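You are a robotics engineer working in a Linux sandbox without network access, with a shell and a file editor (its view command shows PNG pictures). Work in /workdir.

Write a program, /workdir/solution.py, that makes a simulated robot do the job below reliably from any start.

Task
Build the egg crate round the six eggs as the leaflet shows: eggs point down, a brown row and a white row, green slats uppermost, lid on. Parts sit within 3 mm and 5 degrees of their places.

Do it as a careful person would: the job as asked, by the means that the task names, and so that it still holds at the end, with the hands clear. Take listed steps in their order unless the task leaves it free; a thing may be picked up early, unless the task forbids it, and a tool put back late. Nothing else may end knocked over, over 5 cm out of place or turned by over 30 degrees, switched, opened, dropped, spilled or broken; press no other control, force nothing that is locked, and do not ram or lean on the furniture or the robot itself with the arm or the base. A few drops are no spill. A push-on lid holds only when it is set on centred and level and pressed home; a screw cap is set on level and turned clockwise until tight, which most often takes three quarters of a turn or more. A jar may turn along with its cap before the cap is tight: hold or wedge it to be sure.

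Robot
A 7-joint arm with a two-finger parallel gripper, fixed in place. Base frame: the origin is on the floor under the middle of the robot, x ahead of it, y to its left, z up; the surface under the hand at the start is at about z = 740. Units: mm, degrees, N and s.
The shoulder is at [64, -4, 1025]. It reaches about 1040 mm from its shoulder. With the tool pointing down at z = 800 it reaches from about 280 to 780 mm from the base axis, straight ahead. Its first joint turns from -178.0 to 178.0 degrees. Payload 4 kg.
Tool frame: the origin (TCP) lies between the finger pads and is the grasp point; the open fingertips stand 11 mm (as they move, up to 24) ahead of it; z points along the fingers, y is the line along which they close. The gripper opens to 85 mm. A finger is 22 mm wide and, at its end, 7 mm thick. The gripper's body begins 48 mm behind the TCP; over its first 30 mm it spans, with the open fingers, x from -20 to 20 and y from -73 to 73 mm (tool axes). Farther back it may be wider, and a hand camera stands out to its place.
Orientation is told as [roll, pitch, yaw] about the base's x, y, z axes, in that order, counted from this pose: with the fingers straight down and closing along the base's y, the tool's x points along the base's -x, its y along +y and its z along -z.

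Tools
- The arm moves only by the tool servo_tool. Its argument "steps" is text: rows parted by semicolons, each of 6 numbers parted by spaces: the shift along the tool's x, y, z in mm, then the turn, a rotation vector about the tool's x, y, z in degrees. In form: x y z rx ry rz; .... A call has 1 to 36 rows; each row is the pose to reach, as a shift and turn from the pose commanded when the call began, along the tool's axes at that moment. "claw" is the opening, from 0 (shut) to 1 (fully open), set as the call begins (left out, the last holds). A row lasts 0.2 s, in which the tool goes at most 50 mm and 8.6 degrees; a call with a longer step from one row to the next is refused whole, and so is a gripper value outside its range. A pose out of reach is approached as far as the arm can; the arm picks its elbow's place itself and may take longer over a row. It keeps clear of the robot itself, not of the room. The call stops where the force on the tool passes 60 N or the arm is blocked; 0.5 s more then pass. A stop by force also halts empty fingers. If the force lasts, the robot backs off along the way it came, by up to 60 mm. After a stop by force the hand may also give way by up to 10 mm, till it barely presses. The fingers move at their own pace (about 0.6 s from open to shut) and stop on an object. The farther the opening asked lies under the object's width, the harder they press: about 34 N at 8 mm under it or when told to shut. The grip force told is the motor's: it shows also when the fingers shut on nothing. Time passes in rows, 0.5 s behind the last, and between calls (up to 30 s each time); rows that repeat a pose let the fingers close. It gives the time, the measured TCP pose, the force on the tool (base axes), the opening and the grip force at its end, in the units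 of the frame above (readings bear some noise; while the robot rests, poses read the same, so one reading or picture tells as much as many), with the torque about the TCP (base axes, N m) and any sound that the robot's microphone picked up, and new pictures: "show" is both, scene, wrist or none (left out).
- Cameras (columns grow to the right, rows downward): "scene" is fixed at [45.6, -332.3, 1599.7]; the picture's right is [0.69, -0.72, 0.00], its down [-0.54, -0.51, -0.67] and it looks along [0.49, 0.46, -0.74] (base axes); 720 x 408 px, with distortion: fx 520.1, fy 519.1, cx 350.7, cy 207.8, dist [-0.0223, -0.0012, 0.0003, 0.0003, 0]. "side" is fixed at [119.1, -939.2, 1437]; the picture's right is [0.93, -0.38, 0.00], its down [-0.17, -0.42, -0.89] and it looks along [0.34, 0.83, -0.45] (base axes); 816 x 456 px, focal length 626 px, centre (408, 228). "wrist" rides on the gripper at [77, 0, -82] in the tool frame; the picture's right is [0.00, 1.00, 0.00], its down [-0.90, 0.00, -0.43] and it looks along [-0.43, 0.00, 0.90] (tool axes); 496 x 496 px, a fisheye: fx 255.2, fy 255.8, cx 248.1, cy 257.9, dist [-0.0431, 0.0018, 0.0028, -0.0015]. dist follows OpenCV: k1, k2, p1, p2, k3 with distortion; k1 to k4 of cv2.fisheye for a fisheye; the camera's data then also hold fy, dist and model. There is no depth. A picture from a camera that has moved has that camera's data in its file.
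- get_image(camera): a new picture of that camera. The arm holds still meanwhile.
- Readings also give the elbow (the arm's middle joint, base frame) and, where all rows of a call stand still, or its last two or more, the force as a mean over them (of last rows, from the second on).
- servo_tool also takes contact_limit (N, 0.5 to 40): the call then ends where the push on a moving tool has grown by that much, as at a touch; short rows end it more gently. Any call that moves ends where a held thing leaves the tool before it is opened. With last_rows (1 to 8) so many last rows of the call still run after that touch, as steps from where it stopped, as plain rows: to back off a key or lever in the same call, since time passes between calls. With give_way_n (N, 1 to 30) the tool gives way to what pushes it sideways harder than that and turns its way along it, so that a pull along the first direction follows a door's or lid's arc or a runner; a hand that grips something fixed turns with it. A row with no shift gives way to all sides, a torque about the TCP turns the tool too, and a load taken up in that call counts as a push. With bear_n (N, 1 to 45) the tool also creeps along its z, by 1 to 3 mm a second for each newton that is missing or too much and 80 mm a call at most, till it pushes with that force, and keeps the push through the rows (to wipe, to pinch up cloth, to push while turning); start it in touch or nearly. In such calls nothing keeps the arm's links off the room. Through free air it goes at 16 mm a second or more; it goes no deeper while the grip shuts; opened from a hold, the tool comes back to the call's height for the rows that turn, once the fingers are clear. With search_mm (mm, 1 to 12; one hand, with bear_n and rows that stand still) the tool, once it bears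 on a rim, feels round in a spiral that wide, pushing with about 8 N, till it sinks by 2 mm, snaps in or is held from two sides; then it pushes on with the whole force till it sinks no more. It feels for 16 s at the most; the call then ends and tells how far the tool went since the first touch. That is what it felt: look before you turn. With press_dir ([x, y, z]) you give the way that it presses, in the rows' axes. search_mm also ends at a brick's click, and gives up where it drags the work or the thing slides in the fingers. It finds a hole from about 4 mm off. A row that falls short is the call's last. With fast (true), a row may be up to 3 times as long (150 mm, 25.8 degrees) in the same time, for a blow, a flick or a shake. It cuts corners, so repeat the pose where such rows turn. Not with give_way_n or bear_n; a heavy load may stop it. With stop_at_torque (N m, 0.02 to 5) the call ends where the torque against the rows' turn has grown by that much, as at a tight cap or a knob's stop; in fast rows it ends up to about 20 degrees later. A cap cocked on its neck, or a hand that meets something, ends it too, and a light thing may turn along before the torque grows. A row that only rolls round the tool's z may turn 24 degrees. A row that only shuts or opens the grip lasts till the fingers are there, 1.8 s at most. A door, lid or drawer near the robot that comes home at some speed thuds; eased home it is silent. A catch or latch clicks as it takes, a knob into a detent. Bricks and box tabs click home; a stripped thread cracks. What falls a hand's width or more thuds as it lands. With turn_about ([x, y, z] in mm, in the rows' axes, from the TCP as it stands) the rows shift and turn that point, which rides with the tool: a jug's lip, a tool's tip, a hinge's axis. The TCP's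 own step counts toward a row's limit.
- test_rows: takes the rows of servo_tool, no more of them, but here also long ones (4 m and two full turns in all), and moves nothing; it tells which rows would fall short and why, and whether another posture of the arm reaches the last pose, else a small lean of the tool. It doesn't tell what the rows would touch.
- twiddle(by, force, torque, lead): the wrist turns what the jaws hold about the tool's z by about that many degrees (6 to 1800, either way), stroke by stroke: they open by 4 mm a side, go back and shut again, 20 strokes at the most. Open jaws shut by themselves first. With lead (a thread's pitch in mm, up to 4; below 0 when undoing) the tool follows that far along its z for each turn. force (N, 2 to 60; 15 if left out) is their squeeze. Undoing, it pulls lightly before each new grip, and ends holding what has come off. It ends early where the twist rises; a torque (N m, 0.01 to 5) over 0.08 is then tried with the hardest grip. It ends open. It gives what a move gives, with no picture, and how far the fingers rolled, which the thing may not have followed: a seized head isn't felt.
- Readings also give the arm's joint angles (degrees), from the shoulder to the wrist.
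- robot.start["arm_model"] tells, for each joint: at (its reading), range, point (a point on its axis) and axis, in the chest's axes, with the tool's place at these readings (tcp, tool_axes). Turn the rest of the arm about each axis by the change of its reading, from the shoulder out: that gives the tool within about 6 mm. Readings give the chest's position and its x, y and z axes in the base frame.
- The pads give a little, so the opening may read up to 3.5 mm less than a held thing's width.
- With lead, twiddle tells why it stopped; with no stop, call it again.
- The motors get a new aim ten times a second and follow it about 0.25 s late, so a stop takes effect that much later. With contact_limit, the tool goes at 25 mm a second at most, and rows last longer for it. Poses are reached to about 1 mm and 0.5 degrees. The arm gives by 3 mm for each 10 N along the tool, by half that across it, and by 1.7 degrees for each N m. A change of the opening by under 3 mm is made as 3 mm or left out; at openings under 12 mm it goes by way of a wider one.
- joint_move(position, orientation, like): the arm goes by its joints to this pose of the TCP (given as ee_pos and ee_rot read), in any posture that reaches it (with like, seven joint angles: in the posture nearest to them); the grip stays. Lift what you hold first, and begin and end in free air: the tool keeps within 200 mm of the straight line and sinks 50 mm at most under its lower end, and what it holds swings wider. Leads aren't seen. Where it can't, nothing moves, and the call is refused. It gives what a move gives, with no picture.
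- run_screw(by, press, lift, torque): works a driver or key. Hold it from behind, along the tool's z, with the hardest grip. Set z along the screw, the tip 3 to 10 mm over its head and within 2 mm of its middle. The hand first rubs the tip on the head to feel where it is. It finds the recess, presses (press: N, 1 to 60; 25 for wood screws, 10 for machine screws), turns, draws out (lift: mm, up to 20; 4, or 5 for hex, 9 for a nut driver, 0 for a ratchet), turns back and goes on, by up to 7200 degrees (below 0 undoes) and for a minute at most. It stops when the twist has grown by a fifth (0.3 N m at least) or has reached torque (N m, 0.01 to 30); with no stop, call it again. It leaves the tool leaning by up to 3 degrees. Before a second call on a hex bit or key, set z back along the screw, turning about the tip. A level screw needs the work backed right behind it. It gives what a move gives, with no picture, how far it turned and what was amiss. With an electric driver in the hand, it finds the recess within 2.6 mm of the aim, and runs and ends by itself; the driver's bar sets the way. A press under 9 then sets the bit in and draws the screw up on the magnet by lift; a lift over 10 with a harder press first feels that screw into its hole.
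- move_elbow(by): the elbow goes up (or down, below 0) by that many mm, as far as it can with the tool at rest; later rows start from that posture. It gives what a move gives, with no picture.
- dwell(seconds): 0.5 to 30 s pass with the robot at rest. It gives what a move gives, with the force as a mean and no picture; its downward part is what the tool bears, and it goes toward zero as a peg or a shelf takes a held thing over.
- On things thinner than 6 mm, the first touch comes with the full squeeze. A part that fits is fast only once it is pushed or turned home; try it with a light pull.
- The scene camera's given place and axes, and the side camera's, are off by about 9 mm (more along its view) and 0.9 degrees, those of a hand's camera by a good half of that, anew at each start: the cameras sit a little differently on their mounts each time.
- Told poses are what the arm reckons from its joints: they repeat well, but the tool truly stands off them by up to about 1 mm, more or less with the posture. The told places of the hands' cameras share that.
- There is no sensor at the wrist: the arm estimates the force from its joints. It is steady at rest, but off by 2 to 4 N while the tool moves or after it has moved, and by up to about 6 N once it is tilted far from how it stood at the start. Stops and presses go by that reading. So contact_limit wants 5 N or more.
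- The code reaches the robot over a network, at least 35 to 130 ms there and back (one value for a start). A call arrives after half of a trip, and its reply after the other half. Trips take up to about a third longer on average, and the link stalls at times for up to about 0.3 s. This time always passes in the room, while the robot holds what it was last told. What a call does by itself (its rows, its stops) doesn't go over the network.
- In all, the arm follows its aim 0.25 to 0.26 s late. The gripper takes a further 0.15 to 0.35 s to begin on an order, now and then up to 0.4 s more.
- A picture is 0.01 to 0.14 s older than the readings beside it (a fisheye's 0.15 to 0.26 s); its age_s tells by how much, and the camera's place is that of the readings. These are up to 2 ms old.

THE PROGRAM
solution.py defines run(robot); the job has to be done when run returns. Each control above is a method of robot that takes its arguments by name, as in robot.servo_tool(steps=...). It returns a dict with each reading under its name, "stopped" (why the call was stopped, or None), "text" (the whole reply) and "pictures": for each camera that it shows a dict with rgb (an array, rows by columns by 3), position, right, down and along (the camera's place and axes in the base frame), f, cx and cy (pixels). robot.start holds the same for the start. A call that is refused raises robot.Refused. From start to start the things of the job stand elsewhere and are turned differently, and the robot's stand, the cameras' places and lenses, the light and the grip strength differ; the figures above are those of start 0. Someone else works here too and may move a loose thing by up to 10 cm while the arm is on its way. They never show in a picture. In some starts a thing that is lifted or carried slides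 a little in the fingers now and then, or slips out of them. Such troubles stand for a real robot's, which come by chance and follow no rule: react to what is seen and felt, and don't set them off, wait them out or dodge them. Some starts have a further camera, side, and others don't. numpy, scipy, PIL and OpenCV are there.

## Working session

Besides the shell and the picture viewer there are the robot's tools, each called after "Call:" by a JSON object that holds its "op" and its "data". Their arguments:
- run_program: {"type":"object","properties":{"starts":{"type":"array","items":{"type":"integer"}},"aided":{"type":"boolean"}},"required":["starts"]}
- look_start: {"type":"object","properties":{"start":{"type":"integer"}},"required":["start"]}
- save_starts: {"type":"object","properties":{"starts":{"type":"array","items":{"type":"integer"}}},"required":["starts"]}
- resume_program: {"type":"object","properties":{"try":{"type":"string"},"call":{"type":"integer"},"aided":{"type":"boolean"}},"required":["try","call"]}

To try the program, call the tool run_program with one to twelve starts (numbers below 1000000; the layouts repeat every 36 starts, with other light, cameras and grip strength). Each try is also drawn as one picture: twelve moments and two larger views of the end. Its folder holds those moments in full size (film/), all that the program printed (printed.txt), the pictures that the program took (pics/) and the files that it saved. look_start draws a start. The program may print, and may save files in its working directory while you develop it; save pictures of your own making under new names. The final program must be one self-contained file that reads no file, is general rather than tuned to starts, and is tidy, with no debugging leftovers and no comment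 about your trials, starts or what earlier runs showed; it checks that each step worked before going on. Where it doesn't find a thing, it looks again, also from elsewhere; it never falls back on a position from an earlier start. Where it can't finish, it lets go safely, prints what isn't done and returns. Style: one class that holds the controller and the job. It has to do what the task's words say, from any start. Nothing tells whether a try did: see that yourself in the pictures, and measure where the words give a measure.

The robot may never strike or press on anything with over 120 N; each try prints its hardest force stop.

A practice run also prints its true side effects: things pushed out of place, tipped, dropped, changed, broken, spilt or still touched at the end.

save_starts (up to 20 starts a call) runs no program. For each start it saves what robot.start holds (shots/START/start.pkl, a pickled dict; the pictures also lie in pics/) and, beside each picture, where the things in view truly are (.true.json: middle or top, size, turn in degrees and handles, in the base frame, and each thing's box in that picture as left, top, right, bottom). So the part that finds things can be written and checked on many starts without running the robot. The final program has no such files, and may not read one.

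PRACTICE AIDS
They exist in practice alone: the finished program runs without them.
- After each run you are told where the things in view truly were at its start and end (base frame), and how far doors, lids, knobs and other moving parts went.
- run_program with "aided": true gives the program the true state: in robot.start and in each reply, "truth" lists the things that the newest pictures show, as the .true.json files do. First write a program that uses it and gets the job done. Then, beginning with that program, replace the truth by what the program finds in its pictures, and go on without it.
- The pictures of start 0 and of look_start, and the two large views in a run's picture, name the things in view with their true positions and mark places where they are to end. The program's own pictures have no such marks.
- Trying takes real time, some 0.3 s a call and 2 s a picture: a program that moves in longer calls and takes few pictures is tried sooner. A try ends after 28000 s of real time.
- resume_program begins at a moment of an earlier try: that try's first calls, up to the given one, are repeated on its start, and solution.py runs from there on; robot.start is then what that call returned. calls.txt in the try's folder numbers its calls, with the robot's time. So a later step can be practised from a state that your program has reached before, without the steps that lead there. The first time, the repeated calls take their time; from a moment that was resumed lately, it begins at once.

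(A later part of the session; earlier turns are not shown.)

Call:
{"op": "run_program", "data": {"starts": [8,9,10,11,15], "aided": true}}

```text
start 8: the program crashed; ended at 18 s after 8 calls; force stops 0; side effects: none; picture: runs/015_start8/film.png
truly, at the start (base frame, mm): egg crate frame middle [616.0, 228.0, 786.0], turned -83.0 degrees; long slat middle [527.0, 468.0, 763.0], turned -92.0 degrees; short slat middle [465.0, 18.0, 763.0], turned -89.0 degrees; long slat middle [571.0, 466.0, 763.0], turned -92.0 degrees; short slat middle [509.0, 18.0, 763.0], turned -89.0 degrees; long slat middle [615.0, 464.0, 763.0], turned -92.0 degrees; short slat middle [553.0, 19.0, 763.0], turned -89.0 degrees; long slat middle [659.0, 462.0, 763.0], turned -92.0 degrees; short slat middle [597.0, 20.0, 763.0], turned -89.0 degrees; long divider middle [703.0, 460.0, 762.0], turned -92.0 degrees; cross divider middle [641.0, 20.0, 762.0], turned -89.0 degrees; cross divider middle [685.0, 21.0, 762.0], turned -89.0 degrees; brown egg middle [670.0, -110.0, 776.0], turned -88.0 degrees; brown egg middle [746.0, -107.0, 776.0], turned -88.0 degrees; brown egg middle [822.0, -104.0, 776.0], turned -88.0 degrees; white egg middle [673.0, -186.0, 776.0], turned -88.0 degrees
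truly, at the end (base frame, mm): egg crate frame middle [616.0, 228.0, 786.0], turned -83.0 degrees; long slat middle [527.0, 468.0, 763.0], turned -92.0 degrees; short slat middle [465.0, 18.0, 763.0], turned -89.0 degrees; long slat middle [571.0, 466.0, 763.0], turned -92.0 degrees; short slat middle [509.0, 18.0, 763.0], turned -89.0 degrees; long slat middle [615.0, 464.0, 763.0], turned -92.0 degrees; short slat middle [553.0, 19.0, 763.0], turned -89.0 degrees; long slat middle [659.0, 462.0, 763.0], turned -92.0 degrees; short slat middle [597.0, 20.0, 763.0], turned -89.0 degrees; long divider middle [703.0, 460.0, 762.0], turned -92.0 degrees; cross divider middle [641.0, 20.0, 762.0], turned -89.0 degrees; cross divider middle [685.0, 21.0, 762.0], turned -89.0 degrees; brown egg middle [670.0, -110.0, 776.0], turned -88.0 degrees; brown egg middle [746.0, -107.0, 776.0], turned -88.0 degrees; brown egg middle [822.0, -104.0, 776.0], turned -88.0 degrees; white egg middle [673.0, -186.0, 776.0], turned -88.0 degrees
Traceback (most recent call last):
  File "solution.py", line 1279, in run
    j.survey()
    ~~~~~~~~^^
  File "solution.py", line 781, in survey
    self.overview(476)
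    ~~~~~~~~~~~~~^^^^^
  File "solution.py", line 713, in overview
    self.travel(within_reach(shift(x, y, self.table + 257) @ turn(z=-180) @ DOWN @ turn(y=20)))
    ~~~~~~~~~~~^^^^^^^^^^^^^^^^^^^^^^^^^^^^^^^^^^^^^^^^^^^^^^^^^^^^^^^^^^^^^^^^^^^^^^^^^^^^^^^^
  File "solution.py", line 601, in travel
    self.move(*lifted, goal, **options)
    ~~~~~~~~~^^^^^^^^^^^^^^^^^^^^^^^^^^
  File "solution.py", line 592, in move
    raise RuntimeError('the arm fell short')
RuntimeError: the arm fell short

start 9: the program crashed; ended at 263 s after 129 calls; force stops 0; side effects: none; picture: runs/015_start9/film.png
truly, at the start (base frame, mm): egg crate frame middle [631.0, 241.0, 786.0], turned -86.0 degrees; long slat middle [503.0, 485.0, 763.0], turned -94.0 degrees; short slat middle [529.0, 48.0, 763.0], turned -89.0 degrees; long slat middle [547.0, 482.0, 763.0], turned -94.0 degrees; short slat middle [573.0, 49.0, 763.0], turned -89.0 degrees; long slat middle [591.0, 479.0, 763.0], turned -94.0 degrees; short slat middle [617.0, 50.0, 763.0], turned -89.0 degrees; long slat middle [635.0, 476.0, 763.0], turned -94.0 degrees; short slat middle [661.0, 50.0, 763.0], turned -89.0 degrees; long divider middle [679.0, 473.0, 762.0], turned -94.0 degrees; cross divider middle [705.0, 51.0, 762.0], turned -89.0 degrees; cross divider middle [749.0, 52.0, 762.0], turned -89.0 degrees; brown egg middle [508.0, -146.0, 776.0], turned -61.0 degrees; brown egg middle [575.0, -109.0, 776.0], turned -61.0 degrees; brown egg middle [641.0, -72.0, 776.0], turned -61.0 degrees; white egg middle [546.0, -213.0, 776.0], turned -61.0 degrees
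truly, at the end (base frame, mm): egg crate frame middle [631.0, 241.0, 786.0], turned -86.0 degrees; long slat middle [542.0, 512.0, 769.0], turned -95.0 degrees; short slat middle [529.0, 48.0, 763.0], turned -89.0 degrees; long slat middle [548.0, 482.0, 763.0], turned -94.0 degrees; short slat middle [565.0, 52.0, 763.0], turned -94.0 degrees; long slat middle [591.0, 479.0, 763.0], turned -94.0 degrees; short slat middle [617.0, 50.0, 763.0], turned -89.0 degrees; long slat middle [622.0, 483.0, 763.0], turned -95.0 degrees; short slat middle [661.0, 50.0, 763.0], turned -89.0 degrees; long divider middle [679.0, 473.0, 762.0], turned -94.0 degrees; cross divider middle [707.0, 55.0, 769.0], turned -85.0 degrees; cross divider middle [749.0, 52.0, 762.0], turned -89.0 degrees; brown egg middle [508.0, -146.0, 776.0], turned -61.0 degrees; brown egg middle [575.0, -109.0, 776.0], turned -61.0 degrees; brown egg middle [641.0, -73.0, 775.0], turned -49.0 degrees; white egg middle [546.0, -213.0, 776.0], turned -61.0 degrees
Traceback (most recent call last):
  File "solution.py", line 1292, in run
    vs=j.views_round(p)
  File "solution.py", line 1152, in views_round
    self.travel(within_reach(self.viewpoint(spot[:3, 3] - 50 * turn(z=yaw)[:3, 0], 280, yaw - 180, lean)))
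    ~~~~~~~~~~~^^^^^^^^^^^^^^^^^^^^^^^^^^^^^^^^^^^^^^^^^^^^^^^^^^^^^^^^^^^^^^^^^^^^^^^^^^^^^^^^^^^^^^^^^^^
  File "solution.py", line 601, in travel
    self.move(*lifted, goal, **options)
    ~~~~~~~~~^^^^^^^^^^^^^^^^^^^^^^^^^^
  File "solution.py", line 592, in move
    raise RuntimeError('the arm fell short')
RuntimeError: the arm fell short

During handling of the above exception, another exception occurred:

Traceback (most recent call last):
  File "solution.py", line 1298, in run
    dbg('TROUBLE',e); j.held=None; p.parent=p.pose=None; j.grip(60); j.withdraw()
                                                                     ~~~~~~~~~~^^
  File "solution.py", line 604, in withdraw
    self.move(within_reach(shift(z=height) @ self.tool()), pace=15)
    ~~~~~~~~~^^^^^^^^^^^^^^^^^^^^^^^^^^^^^^^^^^^^^^^^^^^^^^^^^^^^^^
  File "solution.py", line 592, in move
    raise RuntimeError('the arm fell short')
RuntimeError: the arm fell short

start 10: the program crashed; ended at 137 s after 55 calls; force stops 0; side effects: none; picture: runs/015_start10/film.png
truly, at the start (base frame, mm): egg crate frame middle [616.0, 247.0, 786.0], turned -81.0 degrees; long slat middle [506.0, 466.0, 763.0], turned -88.0 degrees; short slat middle [478.0, 28.0, 763.0], turned -98.0 degrees; long slat middle [550.0, 467.0, 763.0], turned -88.0 degrees; short slat middle [522.0, 22.0, 763.0], turned -98.0 degrees; long slat middle [594.0, 469.0, 763.0], turned -88.0 degrees; short slat middle [566.0, 16.0, 763.0], turned -98.0 degrees; long slat middle [638.0, 470.0, 763.0], turned -88.0 degrees; short slat middle [609.0, 10.0, 763.0], turned -98.0 degrees; long divider middle [682.0, 472.0, 762.0], turned -88.0 degrees; cross divider middle [653.0, 4.0, 762.0], turned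 -98.0 degrees; cross divider middle [696.0, -1.0, 762.0], turned -98.0 degrees; brown egg middle [585.0, -111.0, 776.0], turned -96.0 degrees; brown egg middle [661.0, -119.0, 776.0], turned -96.0 degrees; brown egg middle [736.0, -127.0, 776.0], turned -96.0 degrees; white egg middle [577.0, -186.0, 776.0], turned -96.0 degrees
truly, at the end (base frame, mm): egg crate frame middle [616.0, 247.0, 786.0], turned -81.0 degrees; long slat middle [506.0, 466.0, 763.0], turned -88.0 degrees; short slat middle [479.0, 24.0, 763.0], turned -98.0 degrees; long slat middle [550.0, 467.0, 763.0], turned -88.0 degrees; short slat middle [500.0, 37.0, 763.0], turned -98.0 degrees; long slat middle [594.0, 469.0, 763.0], turned -88.0 degrees; short slat middle [566.0, 16.0, 763.0], turned -98.0 degrees; long slat middle [638.0, 470.0, 763.0], turned -88.0 degrees; short slat middle [610.0, 10.0, 763.0], turned -98.0 degrees; long divider middle [682.0, 472.0, 762.0], turned -88.0 degrees; cross divider middle [653.0, 5.0, 762.0], turned -98.0 degrees; cross divider middle [697.0, -1.0, 762.0], turned -98.0 degrees; brown egg middle [585.0, -111.0, 776.0], turned -96.0 degrees; brown egg middle [661.0, -119.0, 776.0], turned -96.0 degrees; brown egg middle [736.0, -127.0, 776.0], turned -96.0 degrees; white egg middle [577.0, -186.0, 776.0], turned -96.0 degrees
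Traceback (most recent call last):
  File "solution.py", line 1292, in run
    vs=j.views_round(p)
  File "solution.py", line 1152, in views_round
    self.travel(within_reach(self.viewpoint(spot[:3, 3] - 50 * turn(z=yaw)[:3, 0], 280, yaw - 180, lean)))
    ~~~~~~~~~~~^^^^^^^^^^^^^^^^^^^^^^^^^^^^^^^^^^^^^^^^^^^^^^^^^^^^^^^^^^^^^^^^^^^^^^^^^^^^^^^^^^^^^^^^^^^
  File "solution.py", line 601, in travel
    self.move(*lifted, goal, **options)
    ~~~~~~~~~^^^^^^^^^^^^^^^^^^^^^^^^^^
  File "solution.py", line 592, in move
    raise RuntimeError('the arm fell short')
RuntimeError: the arm fell short

During handling of the above exception, another exception occurred:

Traceback (most recent call last):
  File "solution.py", line 1298, in run
    dbg('TROUBLE',e); j.held=None; p.parent=p.pose=None; j.grip(60); j.withdraw()
                                                                     ~~~~~~~~~~^^
  File "solution.py", line 604, in withdraw
    self.move(within_reach(shift(z=height) @ self.tool()), pace=15)
    ~~~~~~~~~^^^^^^^^^^^^^^^^^^^^^^^^^^^^^^^^^^^^^^^^^^^^^^^^^^^^^^
  File "solution.py", line 592, in move
    raise RuntimeError('the arm fell short')
RuntimeError: the arm fell short

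start 11: the program ran to its end; ended at 305 s after 155 calls; force stops 0; side effects: none; picture: runs/015_start11/film.png
truly, at the start (base frame, mm): egg crate frame middle [648.0, 235.0, 786.0], turned -103.0 degrees; long slat middle [543.0, 461.0, 763.0], turned -85.0 degrees; short slat middle [540.0, 45.0, 763.0], turned -90.0 degrees; long slat middle [586.0, 465.0, 763.0], turned -85.0 degrees; short slat middle [584.0, 45.0, 763.0], turned -90.0 degrees; long slat middle [630.0, 469.0, 763.0], turned -85.0 degrees; short slat middle [628.0, 45.0, 763.0], turned -90.0 degrees; long slat middle [674.0, 473.0, 763.0], turned -85.0 degrees; short slat middle [672.0, 45.0, 763.0], turned -90.0 degrees; long divider middle [718.0, 477.0, 762.0], turned -85.0 degrees; cross divider middle [716.0, 45.0, 762.0], turned -90.0 degrees; cross divider middle [760.0, 45.0, 762.0], turned -90.0 degrees; brown egg middle [445.0, -126.0, 776.0], turned -68.0 degrees; brown egg middle [515.0, -98.0, 776.0], turned -68.0 degrees; brown egg middle [586.0, -70.0, 776.0], turned -68.0 degrees; white egg middle [473.0, -197.0, 776.0], turned -68.0 degrees
truly, at the end (base frame, mm): egg crate frame middle [648.0, 235.0, 786.0], turned -103.0 degrees; long slat middle [551.0, 493.0, 758.0], turned -107.0 degrees; short slat middle [541.0, 44.0, 763.0], turned -90.0 degrees; long slat middle [588.0, 465.0, 763.0], turned -85.0 degrees; short slat middle [568.0, 54.0, 763.0], turned -88.0 degrees; long slat middle [632.0, 468.0, 763.0], turned -85.0 degrees; short slat middle [629.0, 45.0, 763.0], turned -90.0 degrees; long slat middle [701.0, 472.0, 758.0], turned -85.0 degrees; short slat middle [673.0, 45.0, 763.0], turned -90.0 degrees; long divider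 middle [699.0, 471.0, 763.0], turned -85.0 degrees; cross divider middle [717.0, 45.0, 762.0], turned -90.0 degrees; cross divider middle [740.0, 45.0, 756.0], turned -90.0 degrees; brown egg middle [444.0, -127.0, 776.0], turned -68.0 degrees; brown egg middle [515.0, -99.0, 776.0], turned -68.0 degrees; brown egg middle [586.0, -70.0, 776.0], turned -68.0 degrees; white egg middle [473.0, -197.0, 776.0], turned -68.0 degrees

start 15: the program crashed; ended at 257 s after 129 calls; force stops 0; side effects: none; picture: runs/015_start15/film.png
truly, at the start (base frame, mm): egg crate frame middle [658.0, 253.0, 786.0], turned -100.0 degrees; long slat middle [521.0, 469.0, 763.0], turned -85.0 degrees; short slat middle [529.0, 45.0, 763.0], turned -85.0 degrees; long slat middle [564.0, 473.0, 763.0], turned -85.0 degrees; short slat middle [573.0, 48.0, 763.0], turned -85.0 degrees; long slat middle [608.0, 477.0, 763.0], turned -85.0 degrees; short slat middle [617.0, 52.0, 763.0], turned -85.0 degrees; long slat middle [652.0, 481.0, 763.0], turned -85.0 degrees; short slat middle [660.0, 55.0, 763.0], turned -85.0 degrees; long divider middle [696.0, 485.0, 762.0], turned -85.0 degrees; cross divider middle [704.0, 59.0, 762.0], turned -85.0 degrees; cross divider middle [748.0, 62.0, 762.0], turned -85.0 degrees; brown egg middle [632.0, -101.0, 776.0], turned -78.0 degrees; brown egg middle [706.0, -86.0, 776.0], turned -78.0 degrees; brown egg middle [780.0, -70.0, 776.0], turned -78.0 degrees; white egg middle [647.0, -175.0, 776.0], turned -78.0 degrees
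truly, at the end (base frame, mm): egg crate frame middle [658.0, 253.0, 786.0], turned -100.0 degrees; long slat middle [486.0, 468.0, 755.0], turned -85.0 degrees; short slat middle [498.0, 45.0, 743.0], turned -83.0 degrees; long slat middle [565.0, 473.0, 763.0], turned -85.0 degrees; short slat middle [573.0, 48.0, 763.0], turned -85.0 degrees; long slat middle [609.0, 477.0, 763.0], turned -85.0 degrees; short slat middle [617.0, 51.0, 763.0], turned -85.0 degrees; long slat middle [633.0, 479.0, 758.0], turned -85.0 degrees; short slat middle [661.0, 55.0, 763.0], turned -85.0 degrees; long divider middle [696.0, 485.0, 762.0], turned -85.0 degrees; cross divider middle [705.0, 58.0, 762.0], turned -85.0 degrees; cross divider middle [742.0, 61.0, 774.0], turned -87.0 degrees; brown egg middle [632.0, -101.0, 776.0], turned -79.0 degrees; brown egg middle [706.0, -86.0, 776.0], turned -79.0 degrees; brown egg middle [781.0, -71.0, 776.0], turned -79.0 degrees; white egg middle [647.0, -176.0, 776.0], turned -79.0 degrees
Traceback (most recent call last):
  File "solution.py", line 1292, in run
    vs=j.views_round(p)
  File "solution.py", line 1152, in views_round
    self.travel(within_reach(self.viewpoint(spot[:3, 3] - 50 * turn(z=yaw)[:3, 0], 280, yaw - 180, lean)))
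    ~~~~~~~~~~~^^^^^^^^^^^^^^^^^^^^^^^^^^^^^^^^^^^^^^^^^^^^^^^^^^^^^^^^^^^^^^^^^^^^^^^^^^^^^^^^^^^^^^^^^^^
  File "solution.py", line 601, in travel
    self.move(*lifted, goal, **options)
    ~~~~~~~~~^^^^^^^^^^^^^^^^^^^^^^^^^^
  File "solution.py", line 592, in move
    raise RuntimeError('the arm fell short')
RuntimeError: the arm fell short

During handling of the above exception, another exception occurred:

Traceback (most recent call last):
  File "solution.py", line 1298, in run
    dbg('TROUBLE',e); j.held=None; p.parent=p.pose=None; j.grip(60); j.withdraw()
                                                                     ~~~~~~~~~~^^
  File "solution.py", line 604, in withdraw
    self.move(within_reach(shift(z=height) @ self.tool()), pace=15)
    ~~~~~~~~~^^^^^^^^^^^^^^^^^^^^^^^^^^^^^^^^^^^^^^^^^^^^^^^^^^^^^^
  File "solution.py", line 592, in move
    raise RuntimeError('the arm fell short')
RuntimeError: the arm fell short
```

```bash
cd /workdir && for s in 8 9 10 15; do echo "## $s"; grep -B2 -A1 -m1 LATE runs/015_start$s/dbg.txt | grep -v fit | sed 's/| ft_force.*| joint angles/| J/; s/| chest position.*//' | cut -c1-560; done; python3 - <<'E'
import pickle
s=pickle.load(open('/workdir/shots/8/start.pkl','rb'))
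m=s['arm_model']; print(m); print(s['joint angles'],s['ee_pos'])
E
```

```text
## 8
move [ 476.05 -100.    997.02] 180 err [ 0.11 -0.2  -0.15 -0.06 -0.09 -0.03] st 419 t 10.5
move [476.03 230.03 996.97] 180 err [-0.15 -0.67  0.34  0.11  0.02  0.07] st 467 t 13.9
LATE [  1.44 259.33  -0.11   0.26   0.02   0.15] time_s: 15.8 | ee_pos: [477.1, 300.7, 997.7] | ee_rot: [-0.3, 20.0, 179.8] | J: [175.3, -45.3, 94.8, 95.9, 65.8, 81.4, -89.1] | elbow: [355.0, -11.9, 1325.0] | out of reach, approached as far as the arm can: row 4 (row 4: joint 1 at its end (1 is at the shoulder); short by 12.0 mm and 0.0 degrees) | joints allow a turn about the tool's z of: [80.0, -260.0] 
move [475.98 560.03 997.04] 180 err [  1.34 259.33  -0.14   0.26   0.02   0.15] st 692 t 18.0
## 9
sweep long rack [504.27 485.52 739.45] -94.02 0.36
LATE [  74.4    52.13   28.17  120.49   -2.22 -123.8 ] time_s: 254.5 | ee_pos: [497.7, 457.6, 925.3] | ee_rot: [-0.1, 33.5, -21.0] | J: [33.8, 75.4, 6.1, 4.7, 143.8, -117.6, -64.3] | elbow: [401.8, 222.0, 1130.0] | out of reach, approached as far as the arm can: row 1 (row 1: joint 6 at its end (1 is at the shoulder); short by 4.0 mm and 7.0 degrees) | joints allow a turn about the tool's z of: [110.0, -240.0] 
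move [445.96 523.72 880.6 ] 166 err [  74.4    52.13   28.17  120.49   -2.22 -123.8 ] st 600 t 256.7
## 10
move [380.19 153.71 891.07] 128 err [ 0.12  0.01 -0.24  0.18  0.1   0.02] st 394 t 125.0
LATE [ -6.53 -63.98  16.02 -15.27  11.44  21.12] time_s: 127.3 | ee_pos: [380.9, 80.4, 911.3] | ee_rot: [0.1, 41.6, 156.6] | J: [36.9, 13.8, -16.1, 145.0, 80.9, 44.6, -147.7] | elbow: [142.1, 55.2, 1433.9] | out of reach, approached as far as the arm can: row 7 (row 7: joint 4 at its end (1 is at the shoulder); short by 4.0 mm and 2.0 degrees) | joints allow a turn about the tool's z of: [30.0, -320.0] 
move [381.41  16.38 928.47] -177 err [ -6.44 -64.28  16.3  -15.27  11.44  21.12] st 240 t 129.4
## 15
move [555.72 413.58 950.73] -140 err [-0.35  0.01 -0.3   0.17  0.12  0.23] st 582 t 241.5
LATE [  68.31   56.99   19.84  113.88   -4.1  -119.48] time_s: 248.9 | ee_pos: [534.6, 451.9, 928.9] | ee_rot: [0.2, 32.3, -31.1] | J: [30.8, 75.7, 7.4, 2.5, 141.4, -114.8, -71.7] | elbow: [413.1, 203.9, 1128.0] | out of reach, approached as far as the arm can: row 1 (row 1: joint 4 at its end (1 is at the shoulder); short by 3.0 mm and 7.0 degrees) | joints allow a turn about the tool's z of: [100.0, -240.0] 
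move [497.07 522.02 884.36] 164 err [  68.31   56.99   19.84  113.88   -4.1  -119.48] st 624 t 251.1
{'at': [125.71, -43.3, 77.73, 86.42, 43.24, 100.84, 137.72], 'range': [[-175.0, 175.0], [-126.0, 126.0], [-175.0, 175.0], [2.0, 145.0], [-175.0, 175.0], [-117.0, 117.0], [-175.0, 175.0]], 'point': [[60.0, 0.0, -128.4], [64.4, 3.1, 0.0], [153.7, -110.3, 153.1], [234.2, -224.6, 310.5], [382.0, -84.2, 354.5], [458.8, -14.1, 374.8], [459.4, -14.1, 207.3]], 'axis': [[0.0, 0.0, 1.0], [-0.812, -0.5836, 0.0], [-0.4003, 0.5569, -0.7278], [-0.5876, 0.4534, 0.6702], [-0.7268, -0.6598, -0.1909], [-0.6717, 0.7408, -0.0032], [-0.0043, 0.0004, 1.0]], 'slides': [False, False, False, False, False, False, False], 'tcp': [460.1, -14.1, 65.3], 'tool_axes': [[-1.0, 0.0015, -0.0043], [0.0015, 1.0, -0.0004], [0.0043, -0.0004, -1.0]]}
[125.7, -43.3, 77.7, 86.4, 43.2, 100.8, 137.7] [460.1, -14.2, 1090.2]
```

```bash
cd /workdir && wc -l src/*.py && cat build.sh && cat src/a_core.py
```

```text
  319 src/a_core.py
  129 src/b_models.py
  687 src/c_job.py
   23 src/c_lost.py
   75 src/d_end.py
   42 src/z_dev.py
 1275 total
cd /workdir; cat src/a_core.py src/b_models.py src/c_job.py src/c_lost.py src/d_end.py src/z_dev.py $1 > solution.py; python3 -m pyflakes solution.py 2>/dev/null; python3 -c "import ast;ast.parse(open('solution.py').read())"
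"""Builds the egg crate: dividers, eggs, plain slats, green slats, lid.

Everything is found with the hand camera, by fitting the edges of box models
to its pictures. Lengths are in mm, angles in degrees, poses are 4 x 4 matrices.
"""
from functools import lru_cache
from itertools import product
from types import SimpleNamespace as Record

import cv2
import numpy as np
from scipy.optimize import least_squares
from scipy.spatial.transform import Rotation

# ---------------------------------------------------------------- poses


def shift(x=0.0, y=0.0, z=0.0):
    pose = np.eye(4)
    pose[:3, 3] = x, y, z
    return pose


def turn(x=0.0, y=0.0, z=0.0):
    """The pose of a rotation vector."""
    pose = np.eye(4)
    pose[:3, :3] = cv2.Rodrigues(np.radians([float(x), float(y), float(z)]))[0]
    return pose


def step_pose(six):
    return shift(*six[:3]) @ turn(*six[3:])


def step_between(a, b):
    """The shift and rotation vector, in a's axes, that lead from a to b."""
    d = inv(a) @ b
    return np.r_[d[:3, 3], Rotation.from_matrix(d[:3, :3]).as_rotvec(degrees=True)]


def inv(pose):
    out = np.eye(4)
    out[:3, :3] = pose[:3, :3].T
    out[:3, 3] = -pose[:3, :3].T @ pose[:3, 3]
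    return out


def carry(pose, points):
    return np.asarray(points, float) @ pose[:3, :3].T + pose[:3, 3]


def heading(pose):
    return np.degrees(np.arctan2(pose[1, 0], pose[0, 0]))


def wrap(angle, period=360.0):
    return (angle + period / 2) % period - period / 2


def norm(vectors):
    return np.linalg.norm(vectors, axis=-1)


# ---------------------------------------------------------------- models

# How the top of a box looks against what lies beside it; BLANK has no edges.
BLANK, ANY, LIGHT, DARK, GREEN, SHELL = range(6)


def mirrored(rows, axes=(0, 1)):
    """Boxes (x0, x1, y0, y1, z0, z1, tone) together with their mirror images."""
    rows = [list(row) for row in rows]
    for axis in axes:
        i = 2 * axis
        rows += [r[:i] + [-r[i + 1], -r[i]] + r[i + 2:] for r in rows if r[i] != -r[i + 1]]
    return rows


def make_model(rows, rings=(), spacing=4.0):
    """Points on the outer edges of a set of boxes and on rings (x, y, z, radius, tone).

    Each point has its tangent, the level direction away from the face that it
    bounds (out) and that face's tone. A ring bounds a hole, or with a negative
    radius a disc.
    """
    rows = np.array(rows, float).reshape(-1, 7)
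    low, high = rows[:, 0:6:2], rows[:, 1:6:2]
    axes = np.eye(3)
    found = []
    for lo, hi, tone in zip(low, high, rows[:, 6]):
        for a, s, t in product(range(3), (-1, 1), (-1, 1)):
            b, c = ((1, 2), (0, 2), (0, 1))[a]
            length = hi[a] - lo[a]
            if tone == BLANK or length < 3:
                continue
            n = max(2, round(length / spacing))
            p = np.tile(lo, (n, 1))
            p[:, a] += length * (np.arange(n) + 0.5) / n
            p[:, b], p[:, c] = (lo, hi)[s > 0][b], (lo, hi)[t > 0][c]
            for i, j in ((1, 1), (1, -1), (-1, 1)):
                probe = (p + 0.2 * (i * s * axes[b] + j * t * axes[c]))[:, None]
                p = p[~((probe > low - 0.01) & (probe < high + 0.01)).all(2).any(1)]
            top = c == 2 and t > 0
            found += [np.r_[q, axes[a], s * axes[b], t * axes[c], tone if top else ANY, top] for q in p]
    for x, y, z, radius, tone in rings:
        n = max(10, round(2 * np.pi * abs(radius) / spacing))
        for angle in 2 * np.pi * np.arange(n) / n:
            r = np.array([np.cos(angle), np.sin(angle), 0])
            found.append(np.r_[[x, y, z] + radius * r, -r[1], r[0], 0, -r, axes[2], tone, True])
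    found = np.array(found).reshape(-1, 14)
    return Record(low=low, high=high, points=found[:, 0:3], tangent=found[:, 3:6], out=found[:, 6:9],
                  up=found[:, 9:12], tone=found[:, 12].astype(int), top=found[:, 13] > 0)


def some_edges(model, keep):
    return Record(**{k: v if k in ('low', 'high') else v[keep] for k, v in vars(model).items()})


def unsigned(model):
    """The model for a background that may be lighter or darker."""
    return Record(**{**vars(model), 'tone': np.where(model.tone == SHELL, SHELL, ANY)})


def joined(members):
    """One model made of several (model, pose), which are turned by right angles only."""
    moved = []
    for model, pose in members:
        corners = carry(pose, model.low), carry(pose, model.high)
        axes = {name: getattr(model, name) @ pose[:3, :3].T for name in ('tangent', 'out', 'up')}
        moved.append({**vars(model), **axes, 'points': carry(pose, model.points),
                      'low': np.minimum(*corners), 'high': np.maximum(*corners)})
    return Record(**{name: np.concatenate([m[name] for m in moved]) for name in moved[0]})


def bulk(model):
    """The box round a model."""
    return Record(low=model.low.min(0, keepdims=True), high=model.high.max(0, keepdims=True))


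def hidden(points, eye, solids):
    """Which points are hidden from the eye by the solids, given as (model, pose)."""
    out = np.zeros(len(points), bool)
    for model, pose in solids:
        back = inv(pose)
        start = carry(back, points)[:, None]
        ray = carry(back, eye) - start + 1e-9
        a, b = (model.low - start) / ray, (model.high - start) / ray
        enter, leave = np.minimum(a, b).max(2), np.maximum(a, b).min(2)
        out |= ((enter < leave) & (leave > 0) & (enter < 1)).any(1)
    return out


# ---------------------------------------------------------------- pictures


def project(view, points):
    """Pixels of points given in the fisheye camera's axes."""
    r = np.hypot(points[..., 0], points[..., 1]) + 1e-9
    t = np.arctan2(r, points[..., 2])
    k, s = view.dist, t * t
    bent = t * (1 + s * (k[0] + s * (k[1] + s * (k[2] + s * k[3]))))
    return points[..., :2] * (bent / r)[..., None] * view.focal + view.centre


def sample(image, pixels):
    return cv2.remap(image, pixels.astype(np.float32), None, cv2.INTER_LINEAR)


def in_picture(view, pixels, margin=6):
    height, width = view.image.shape[:2]
    return norm(pixels - [width / 2, height / 2]) < min(height, width) / 2 - margin


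def contrast(change, mean, tone):
    """The strength of an edge, from the colour change toward a face of this tone and the mean colour."""
    level = mean.mean(-1) + 15
    light = change.mean(-1) / level
    share = change / (mean + 15)
    green = share[..., 1] - share[..., 0]
    either = np.sqrt(light ** 2 + green ** 2)
    if tone == GREEN:
        return np.maximum(1.5 * green, 0.3 * either * (light > 0))
    if tone == SHELL:
        return np.sqrt((0.5 * light) ** 2 + (3 * green) ** 2 + (share[..., 2] - share[..., 1]) ** 2)
    return either if tone == ANY else either * ((light > 0) == (tone == LIGHT))


def edge_tracks(view, model, in_camera, solids, reach):
    """For the model's visible edge points, the edge strength along a short track across the edge."""
    points = carry(in_camera, model.points)
    pixels = project(view, points)
    along = project(view, carry(in_camera, model.points + 0.1 * model.tangent)) - pixels
    scale = norm(along)
    along /= scale[:, None] + 1e-9
    across = along[:, ::-1] * [1, -1]
    outward = project(view, carry(in_camera, model.points + 0.1 * model.out)) - pixels
    across *= np.where((across * outward).sum(1) > 0, -1, 1)[:, None]
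    lifted = carry(in_camera, model.points + 0.15 * (model.out + model.up))
    keep = in_picture(view, pixels, reach + 3) & (scale > 0.03 * view.focal[0] / norm(points))
    keep[keep] = ~hidden(lifted[keep], np.zeros(3), [(model, in_camera)] + solids)
    index = np.flatnonzero(keep)
    offsets = np.arange(-reach - 1, reach + 1.1, 0.5)
    strength = np.zeros((len(index), len(offsets) - 2))
    if len(index):
        track = pixels[index, None] + offsets[:, None] * across[index, None]
        colour = sum(sample(view.image, track + s * along[index, None]) for s in (-1, 0, 1)) / 3
        change, mean = colour[:, 2:] - colour[:, :-2], (colour[:, 2:] + colour[:, :-2]) / 2
        mean = (mean + mean.mean(1, keepdims=True)) / 2
        for tone in set(model.tone[index]):
            rows = model.tone[index] == tone
            strength[rows] = contrast(change[rows], mean[rows], tone)
    return Record(view=view, index=index, points=model.points[index], pixels=pixels[index],
                  across=across[index], offsets=offsets[1:-1], strength=strength)


def best_edges(tracks, spread):
    """For each track the offset of the likeliest edge, and how much it is to be trusted."""
    s = tracks.strength
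    mid, left, right = s[:, 1:-1], s[:, :-2], s[:, 2:]
    offsets = tracks.offsets[1:-1]
    peak = (mid >= left) & (mid > right)
    merit = peak * np.tanh(mid / 0.25) * np.exp(-0.5 * (offsets / spread) ** 2)
    rows, best = np.arange(len(s)), merit.argmax(1)
    a, b, c = left[rows, best], mid[rows, best], right[rows, best]
    offset = offsets[best] + 0.25 * (a - c) / np.minimum(a - 2 * b + c, -1e-9) * peak[rows, best]
    return offset, np.clip((b - 0.025) / 0.08, 0, 1) * peak[rows, best]


def fit(scene, looseness, spreads=(3, 2, 1.5, 1, 1)):
    """Fits numbers so that model edges lie on picture edges.

    scene(numbers) lists (view, model, pose in the camera, solids in the camera);
    looseness says how far each number may be expected to lie from zero. Returns
    the numbers, the share of the visible edge points that found an edge, and
    their count.
    """
    looseness = np.array(looseness, float)
    numbers = np.zeros(len(looseness))
    for spread in spreads:
        tracks = [edge_tracks(*entry, reach=int(2 * spread + 1)) for entry in scene(numbers)]
        edges = [best_edges(t, spread) for t in tracks]
        target, trust = (np.concatenate(column) for column in zip(*edges))

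        def offsets(x):
            return np.concatenate([((project(t.view, carry(entry[2], t.points)) - t.pixels) * t.across).sum(1)
                                   for t, entry in zip(tracks, scene(x))])

        slope = np.array([offsets(numbers + 0.01 * e) / 0.01 for e in np.eye(len(numbers))]).T
        change = np.zeros(len(numbers))
        for scale in (1.0, 0.6, 0.4, 0.4):
            weight = trust / (1 + ((target - slope @ change) / (scale * spread)) ** 2) ** 2
            normal = (slope.T * weight) @ slope + np.diag(looseness ** -2)
            change = np.linalg.solve(normal, (slope.T * weight) @ target - numbers / looseness ** 2)
        numbers = numbers + change
    hits = trust * (np.abs(target - slope @ change) < 0.8)
    return Record(numbers=numbers, share=hits.sum() / max(len(hits), 1), count=len(hits))


def search(shots, model, guess, span, swing, cell):
    """Slides and turns a level model over the table; returns its best pose and that pose's score.

    shots lists (view, camera pose, solids that hide the table in it). The
    pictures are laid flat at each height at which the model has top edges.
    """
    top = np.flatnonzero(model.top)
    model = some_edges(model, top[::max(1, len(top) // 300)])
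    half = int(span / cell) + 1
    margin = int(norm(model.points[:, :2]).max() / cell) + 2
    line = np.arange(-half - margin, half + margin + 1) * cell
    grid = np.stack(np.meshgrid(guess[0, 3] + line, guess[1, 3] + line, [0.0], indexing='ij'), -1)[:, :, 0]
    layers, maps = {}, {}

    def layer(height):
        if height not in layers:
            layers[height] = []
            points = grid + [0, 0, guess[2, 3] + height]
            for view, camera, solids in shots:
                local = carry(inv(camera), points)
                pixels = project(view, local)
                flat = cv2.GaussianBlur(sample(view.image, pixels), (0, 0), 0.6)
                coarse = points[::4, ::4]
                free = ~hidden(coarse.reshape(-1, 3), camera[:3, 3], solids).reshape(coarse.shape[:2])
                free = np.kron(free, np.ones((4, 4), bool))[:len(line), :len(line)]
                weight = (in_picture(view, pixels) & free) * (norm(local) / 300) ** -4
                layers[height].append((flat, np.gradient(flat, axis=(0, 1)), weight.astype(np.float32)))
        return layers[height]

    def evidence(height, sector, tone):
        if (height, sector, tone) not in maps:
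            angle = sector * np.pi / 8
            total, weights = 0, 1e-6
            for flat, (dx, dy), weight in layer(height):
                change = -np.float32(np.cos(angle)) * dx - np.float32(np.sin(angle)) * dy
                sideways = np.float32(np.sin(angle)) * dx - np.float32(np.cos(angle)) * dy
                strength = contrast(change, flat, tone) - 0.7 * contrast(sideways, flat, ANY)
                total = total + weight * np.tanh(np.maximum(strength, 0) / 0.12)
                weights = weights + weight
            mean = (total / weights).astype(np.float32)
            maps[height, sector, tone] = mean - cv2.blur(mean, (15, 15))
        return maps[height, sector, tone]

    best = (-np.inf, guess)
    size = 2 * half + 1
    step = np.degrees(1.5 * cell / norm(model.points[:, :2]).max())
    for yaw in step * np.arange(-(swing // step), swing // step + 1):
        spin = turn(z=heading(guess) + yaw)
        cells = np.rint(carry(spin, model.points)[:, :2] / cell).astype(int) + margin
        out = carry(spin, model.out)
        sectors = np.rint(np.arctan2(out[:, 1], out[:, 0]) * 8 / np.pi).astype(int) % 16
        score = np.zeros((size, size), np.float32)
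        for (i, j), height, sector, tone in zip(cells, model.points[:, 2], sectors, model.tone):
            score += evidence(height, sector, tone)[i:i + size, j:j + size]
        i, j = np.unravel_index(score.argmax(), score.shape)
        if score[i, j] / len(cells) > best[0]:
            place = guess[:3, 3] + [(i - half) * cell, (j - half) * cell, 0]
            best = (score[i, j] / len(cells), shift(*place) @ spin)
    return best[1], best[0]
```

```bash
cd /workdir && cat src/b_models.py
```

```text
# ---------------------------------------------------------------- the kit
# Each thing's origin lies in the middle of its underside, x along its length.

TABLE = 740.0
GROOVE, FLOOR, LID_SEAT, POST_TOP, PEG_TOP = 6.0, 18.0, 79.5, 79.7, 93.0
CELLS = [(x, y) for y in (-28, 28) for x in (-56, 0, 56)]
PEGS = [(x, y) for x in (-90.5, 90.5) for y in (-62.5, 62.5)]
NESTS = [(x, y) for x in (-76, 0, 76) for y in (-38, 38)]
RACK_FLOOR, RACK_PITCH = 8.0, 44.0
EGG_FOOT, EGG_RADIUS, EGG_WAIST, EGG_HEIGHT = 8.0, 21.5, 33.0, 56.5
EGG_PIVOT = 19.5  # an egg in a hole tilts about the point this far above its tip
SLAT_HEIGHT, LID_THICKNESS, HANDLE_TOP = 30.0, 8.0, 32.0
ACROSS = turn(z=-90)

FRAME = make_model(mirrored([
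    (-98, 98, -70, 70, 0, GROOVE, ANY),
    (-98, 98, 56, 70, GROOVE, FLOOR, LIGHT), (84, 98, -56, 56, GROOVE, FLOOR, LIGHT),
    (-25.7, 25.7, 2.3, 56, GROOVE, FLOOR, LIGHT), (30.3, 84, 2.3, 56, GROOVE, FLOOR, LIGHT),
    (83, 98, 55, 70, FLOOR, POST_TOP, ANY), (78, 83, 63.5, 70, FLOOR, POST_TOP, ANY),
    (91.5, 98, 50, 55, FLOOR, POST_TOP, ANY), (78, 84.5, 50, 55, FLOOR, POST_TOP, ANY),
    (78, 83, 55, 56.5, FLOOR, POST_TOP, ANY), (87.5, 93.5, 59.5, 65.5, POST_TOP, PEG_TOP, BLANK),
]), [(x, y, FLOOR, 15, LIGHT) for x, y in CELLS])

LID = make_model([(-102, 102, -74, 74, 0, LID_THICKNESS, ANY), (-45, 45, -8, 8, LID_THICKNESS, 27, GREEN),
                  (-42, 42, -5, 5, 27, HANDLE_TOP, BLANK)], [(x, y, LID_THICKNESS, 3.2, LIGHT) for x, y in PEGS])

TRAY = make_model([(-104, 104, -64, 64, 0, FLOOR, ANY)], [(x, y, FLOOR, 15, LIGHT) for x, y in NESTS])

EGG = make_model([(-22, 22, -12, 12, 14, 48, BLANK), (-12, 12, -22, 22, 14, 48, BLANK),
                  (-18, 18, -18, 18, 10, 50, BLANK), (-11, 11, -11, 11, 0, 57, BLANK)],
                 [(0, 0, EGG_WAIST, -EGG_RADIUS, SHELL)])

LONG_DIVIDER = make_model(mirrored([(-83, 83, -2, 2, 0, 14, LIGHT), (-25.5, 25.5, -2, 2, 14, 28, LIGHT),
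                                    (30.5, 83, -2, 2, 14, 28, LIGHT)]), spacing=2)

CROSS_DIVIDER = make_model(mirrored([(-55, 55, -2, 2, 14, 28, LIGHT), (2.5, 55, -2, 2, 0, 14, LIGHT)]), spacing=2)


def slat_model(length, tone):
    ear = length / 2 - 15
    return make_model(mirrored([(-ear, ear, -3, 3, 4, 26, tone), (ear, length / 2, -3, 3, 0, SLAT_HEIGHT, tone)]),
                      spacing=2)


def rack_model(length, slots):
    """A rack; its origin lies under the first slot, and the others follow along y."""
    half, end = length / 2, RACK_PITCH * (slots - 1) + 14
    return make_model(mirrored([(-half, half, -14, end, 0, RACK_FLOOR, DARK), (half, half + 2, -14, end, 0, 21, BLANK),
                                (half + 2, half + 8.3, -14, end, 0, 20.4, DARK)], (0,)))


def rack_slot(number):
    return shift(0, RACK_PITCH * number, RACK_FLOOR)


@lru_cache(None)
def egg_shell():
    """Points all over an egg that stands on its point, and their normals."""
    up, around = (np.ravel(a) for a in np.meshgrid(np.radians(range(-90, 91, 3)), np.radians(range(0, 360, 4))))
    sphere = np.stack([np.cos(up) * np.cos(around), np.cos(up) * np.sin(around), np.sin(up)], -1)
    axes = np.where(up[:, None] > 0, [EGG_RADIUS, EGG_RADIUS, EGG_HEIGHT - EGG_WAIST], [EGG_RADIUS, EGG_RADIUS, EGG_WAIST])
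    return sphere * axes + [0, 0, EGG_WAIST], sphere / axes / norm(sphere / axes)[:, None]


def egg_outline(eye):
    """The outline of an egg, seen from an eye given in the egg's axes."""
    points, normals = egg_shell()
    sight = [0, 0, EGG_WAIST] - eye
    sideways = np.linalg.svd([sight])[2][1:]
    around = np.radians(np.arange(0, 360, 6))
    flat = (points - eye) @ sideways.T / ((points - eye) @ sight)[:, None]
    outermost = (flat @ [np.cos(around), np.sin(around)]).argmax(0)
    points, normals = points[outermost], normals[outermost]
    tangent = np.cross(normals, eye - points)
    low = np.array([(-19, -7, 28), (-7, -19, 28), (-14, -14, 26), (-11, -11, 15), (-6, -6, 5)], float)
    high = np.array([(19, 7, 38), (7, 19, 38), (14, 14, 39), (11, 11, 47), (6, 6, 53)], float)
    return Record(low=low, high=high, points=points, tangent=tangent / norm(tangent)[:, None], out=normals,
                  up=0 * normals, tone=np.full(len(points), SHELL), top=np.ones(len(points), bool))


# ---------------------------------------------------------------- the robot

DOWN = np.diag([-1.0, 1.0, -1.0, 1.0])
SHOULDER = np.array([60.0, 0.0, 1025.0])
WRIST_TO_TCP = 309.0
FULL_OPENING = 85.0
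REACH = 724.0  # from the shoulder to the wrist, with the elbow still a little bent
TRAVEL_HEIGHT = 150.0


def tip_length(opening):
    """How far the fingertips stand ahead of the TCP."""
    return np.sqrt(57.15 ** 2 - (opening / 2 - 5.2) ** 2) - 33.15


@lru_cache(None)
def hand_model(opening):
    """The fingers, the gripper's body and the camera, in the tool's axes."""
    w, tip = opening / 2, tip_length(opening)
    return make_model(mirrored([
        (-11.5, 11.5, w, w + 8, tip - 40, tip + 0.5, ANY), (-14.5, 14.5, w, w + 15, tip - 50, tip - 9, ANY),
        (-20, 20, 0, w + 30, -50, tip - 42, ANY), (-20, 20, 0, 64 + w / 4, -80, -36, ANY),
        (-40, 40, -45, 45, -160, -80, ANY), (40, 100, -25, 25, -160, -100, ANY)], (1,)), spacing=8)


def stretch(tool):
    """The distance from the shoulder to the wrist, with the tool at this pose."""
    return norm(carry(tool, [0, 0, -WRIST_TO_TCP]) - SHOULDER)


def within_reach(tool):
    """The pose, drawn toward the robot as far as is needed to reach it."""
    return shift(*turn(z=bearing(tool))[:3, 0] * min(REACH - stretch(tool), 0)) @ tool


def tool_yaw(tool):
    return np.degrees(np.arctan2(-tool[0, 1], tool[1, 1]))


def bearing(tool):
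    x, y, _ = carry(tool, [0, 0, -WRIST_TO_TCP]) - SHOULDER
    return np.degrees(np.arctan2(y, x))


def grip_pose(along, height, lean, opening):
    """The tool in a thing's axes, with its fingertips at this place; it leans toward the thing's +x."""
    return shift(along, 0, height) @ DOWN @ turn(y=lean) @ shift(z=-tip_length(opening))
```

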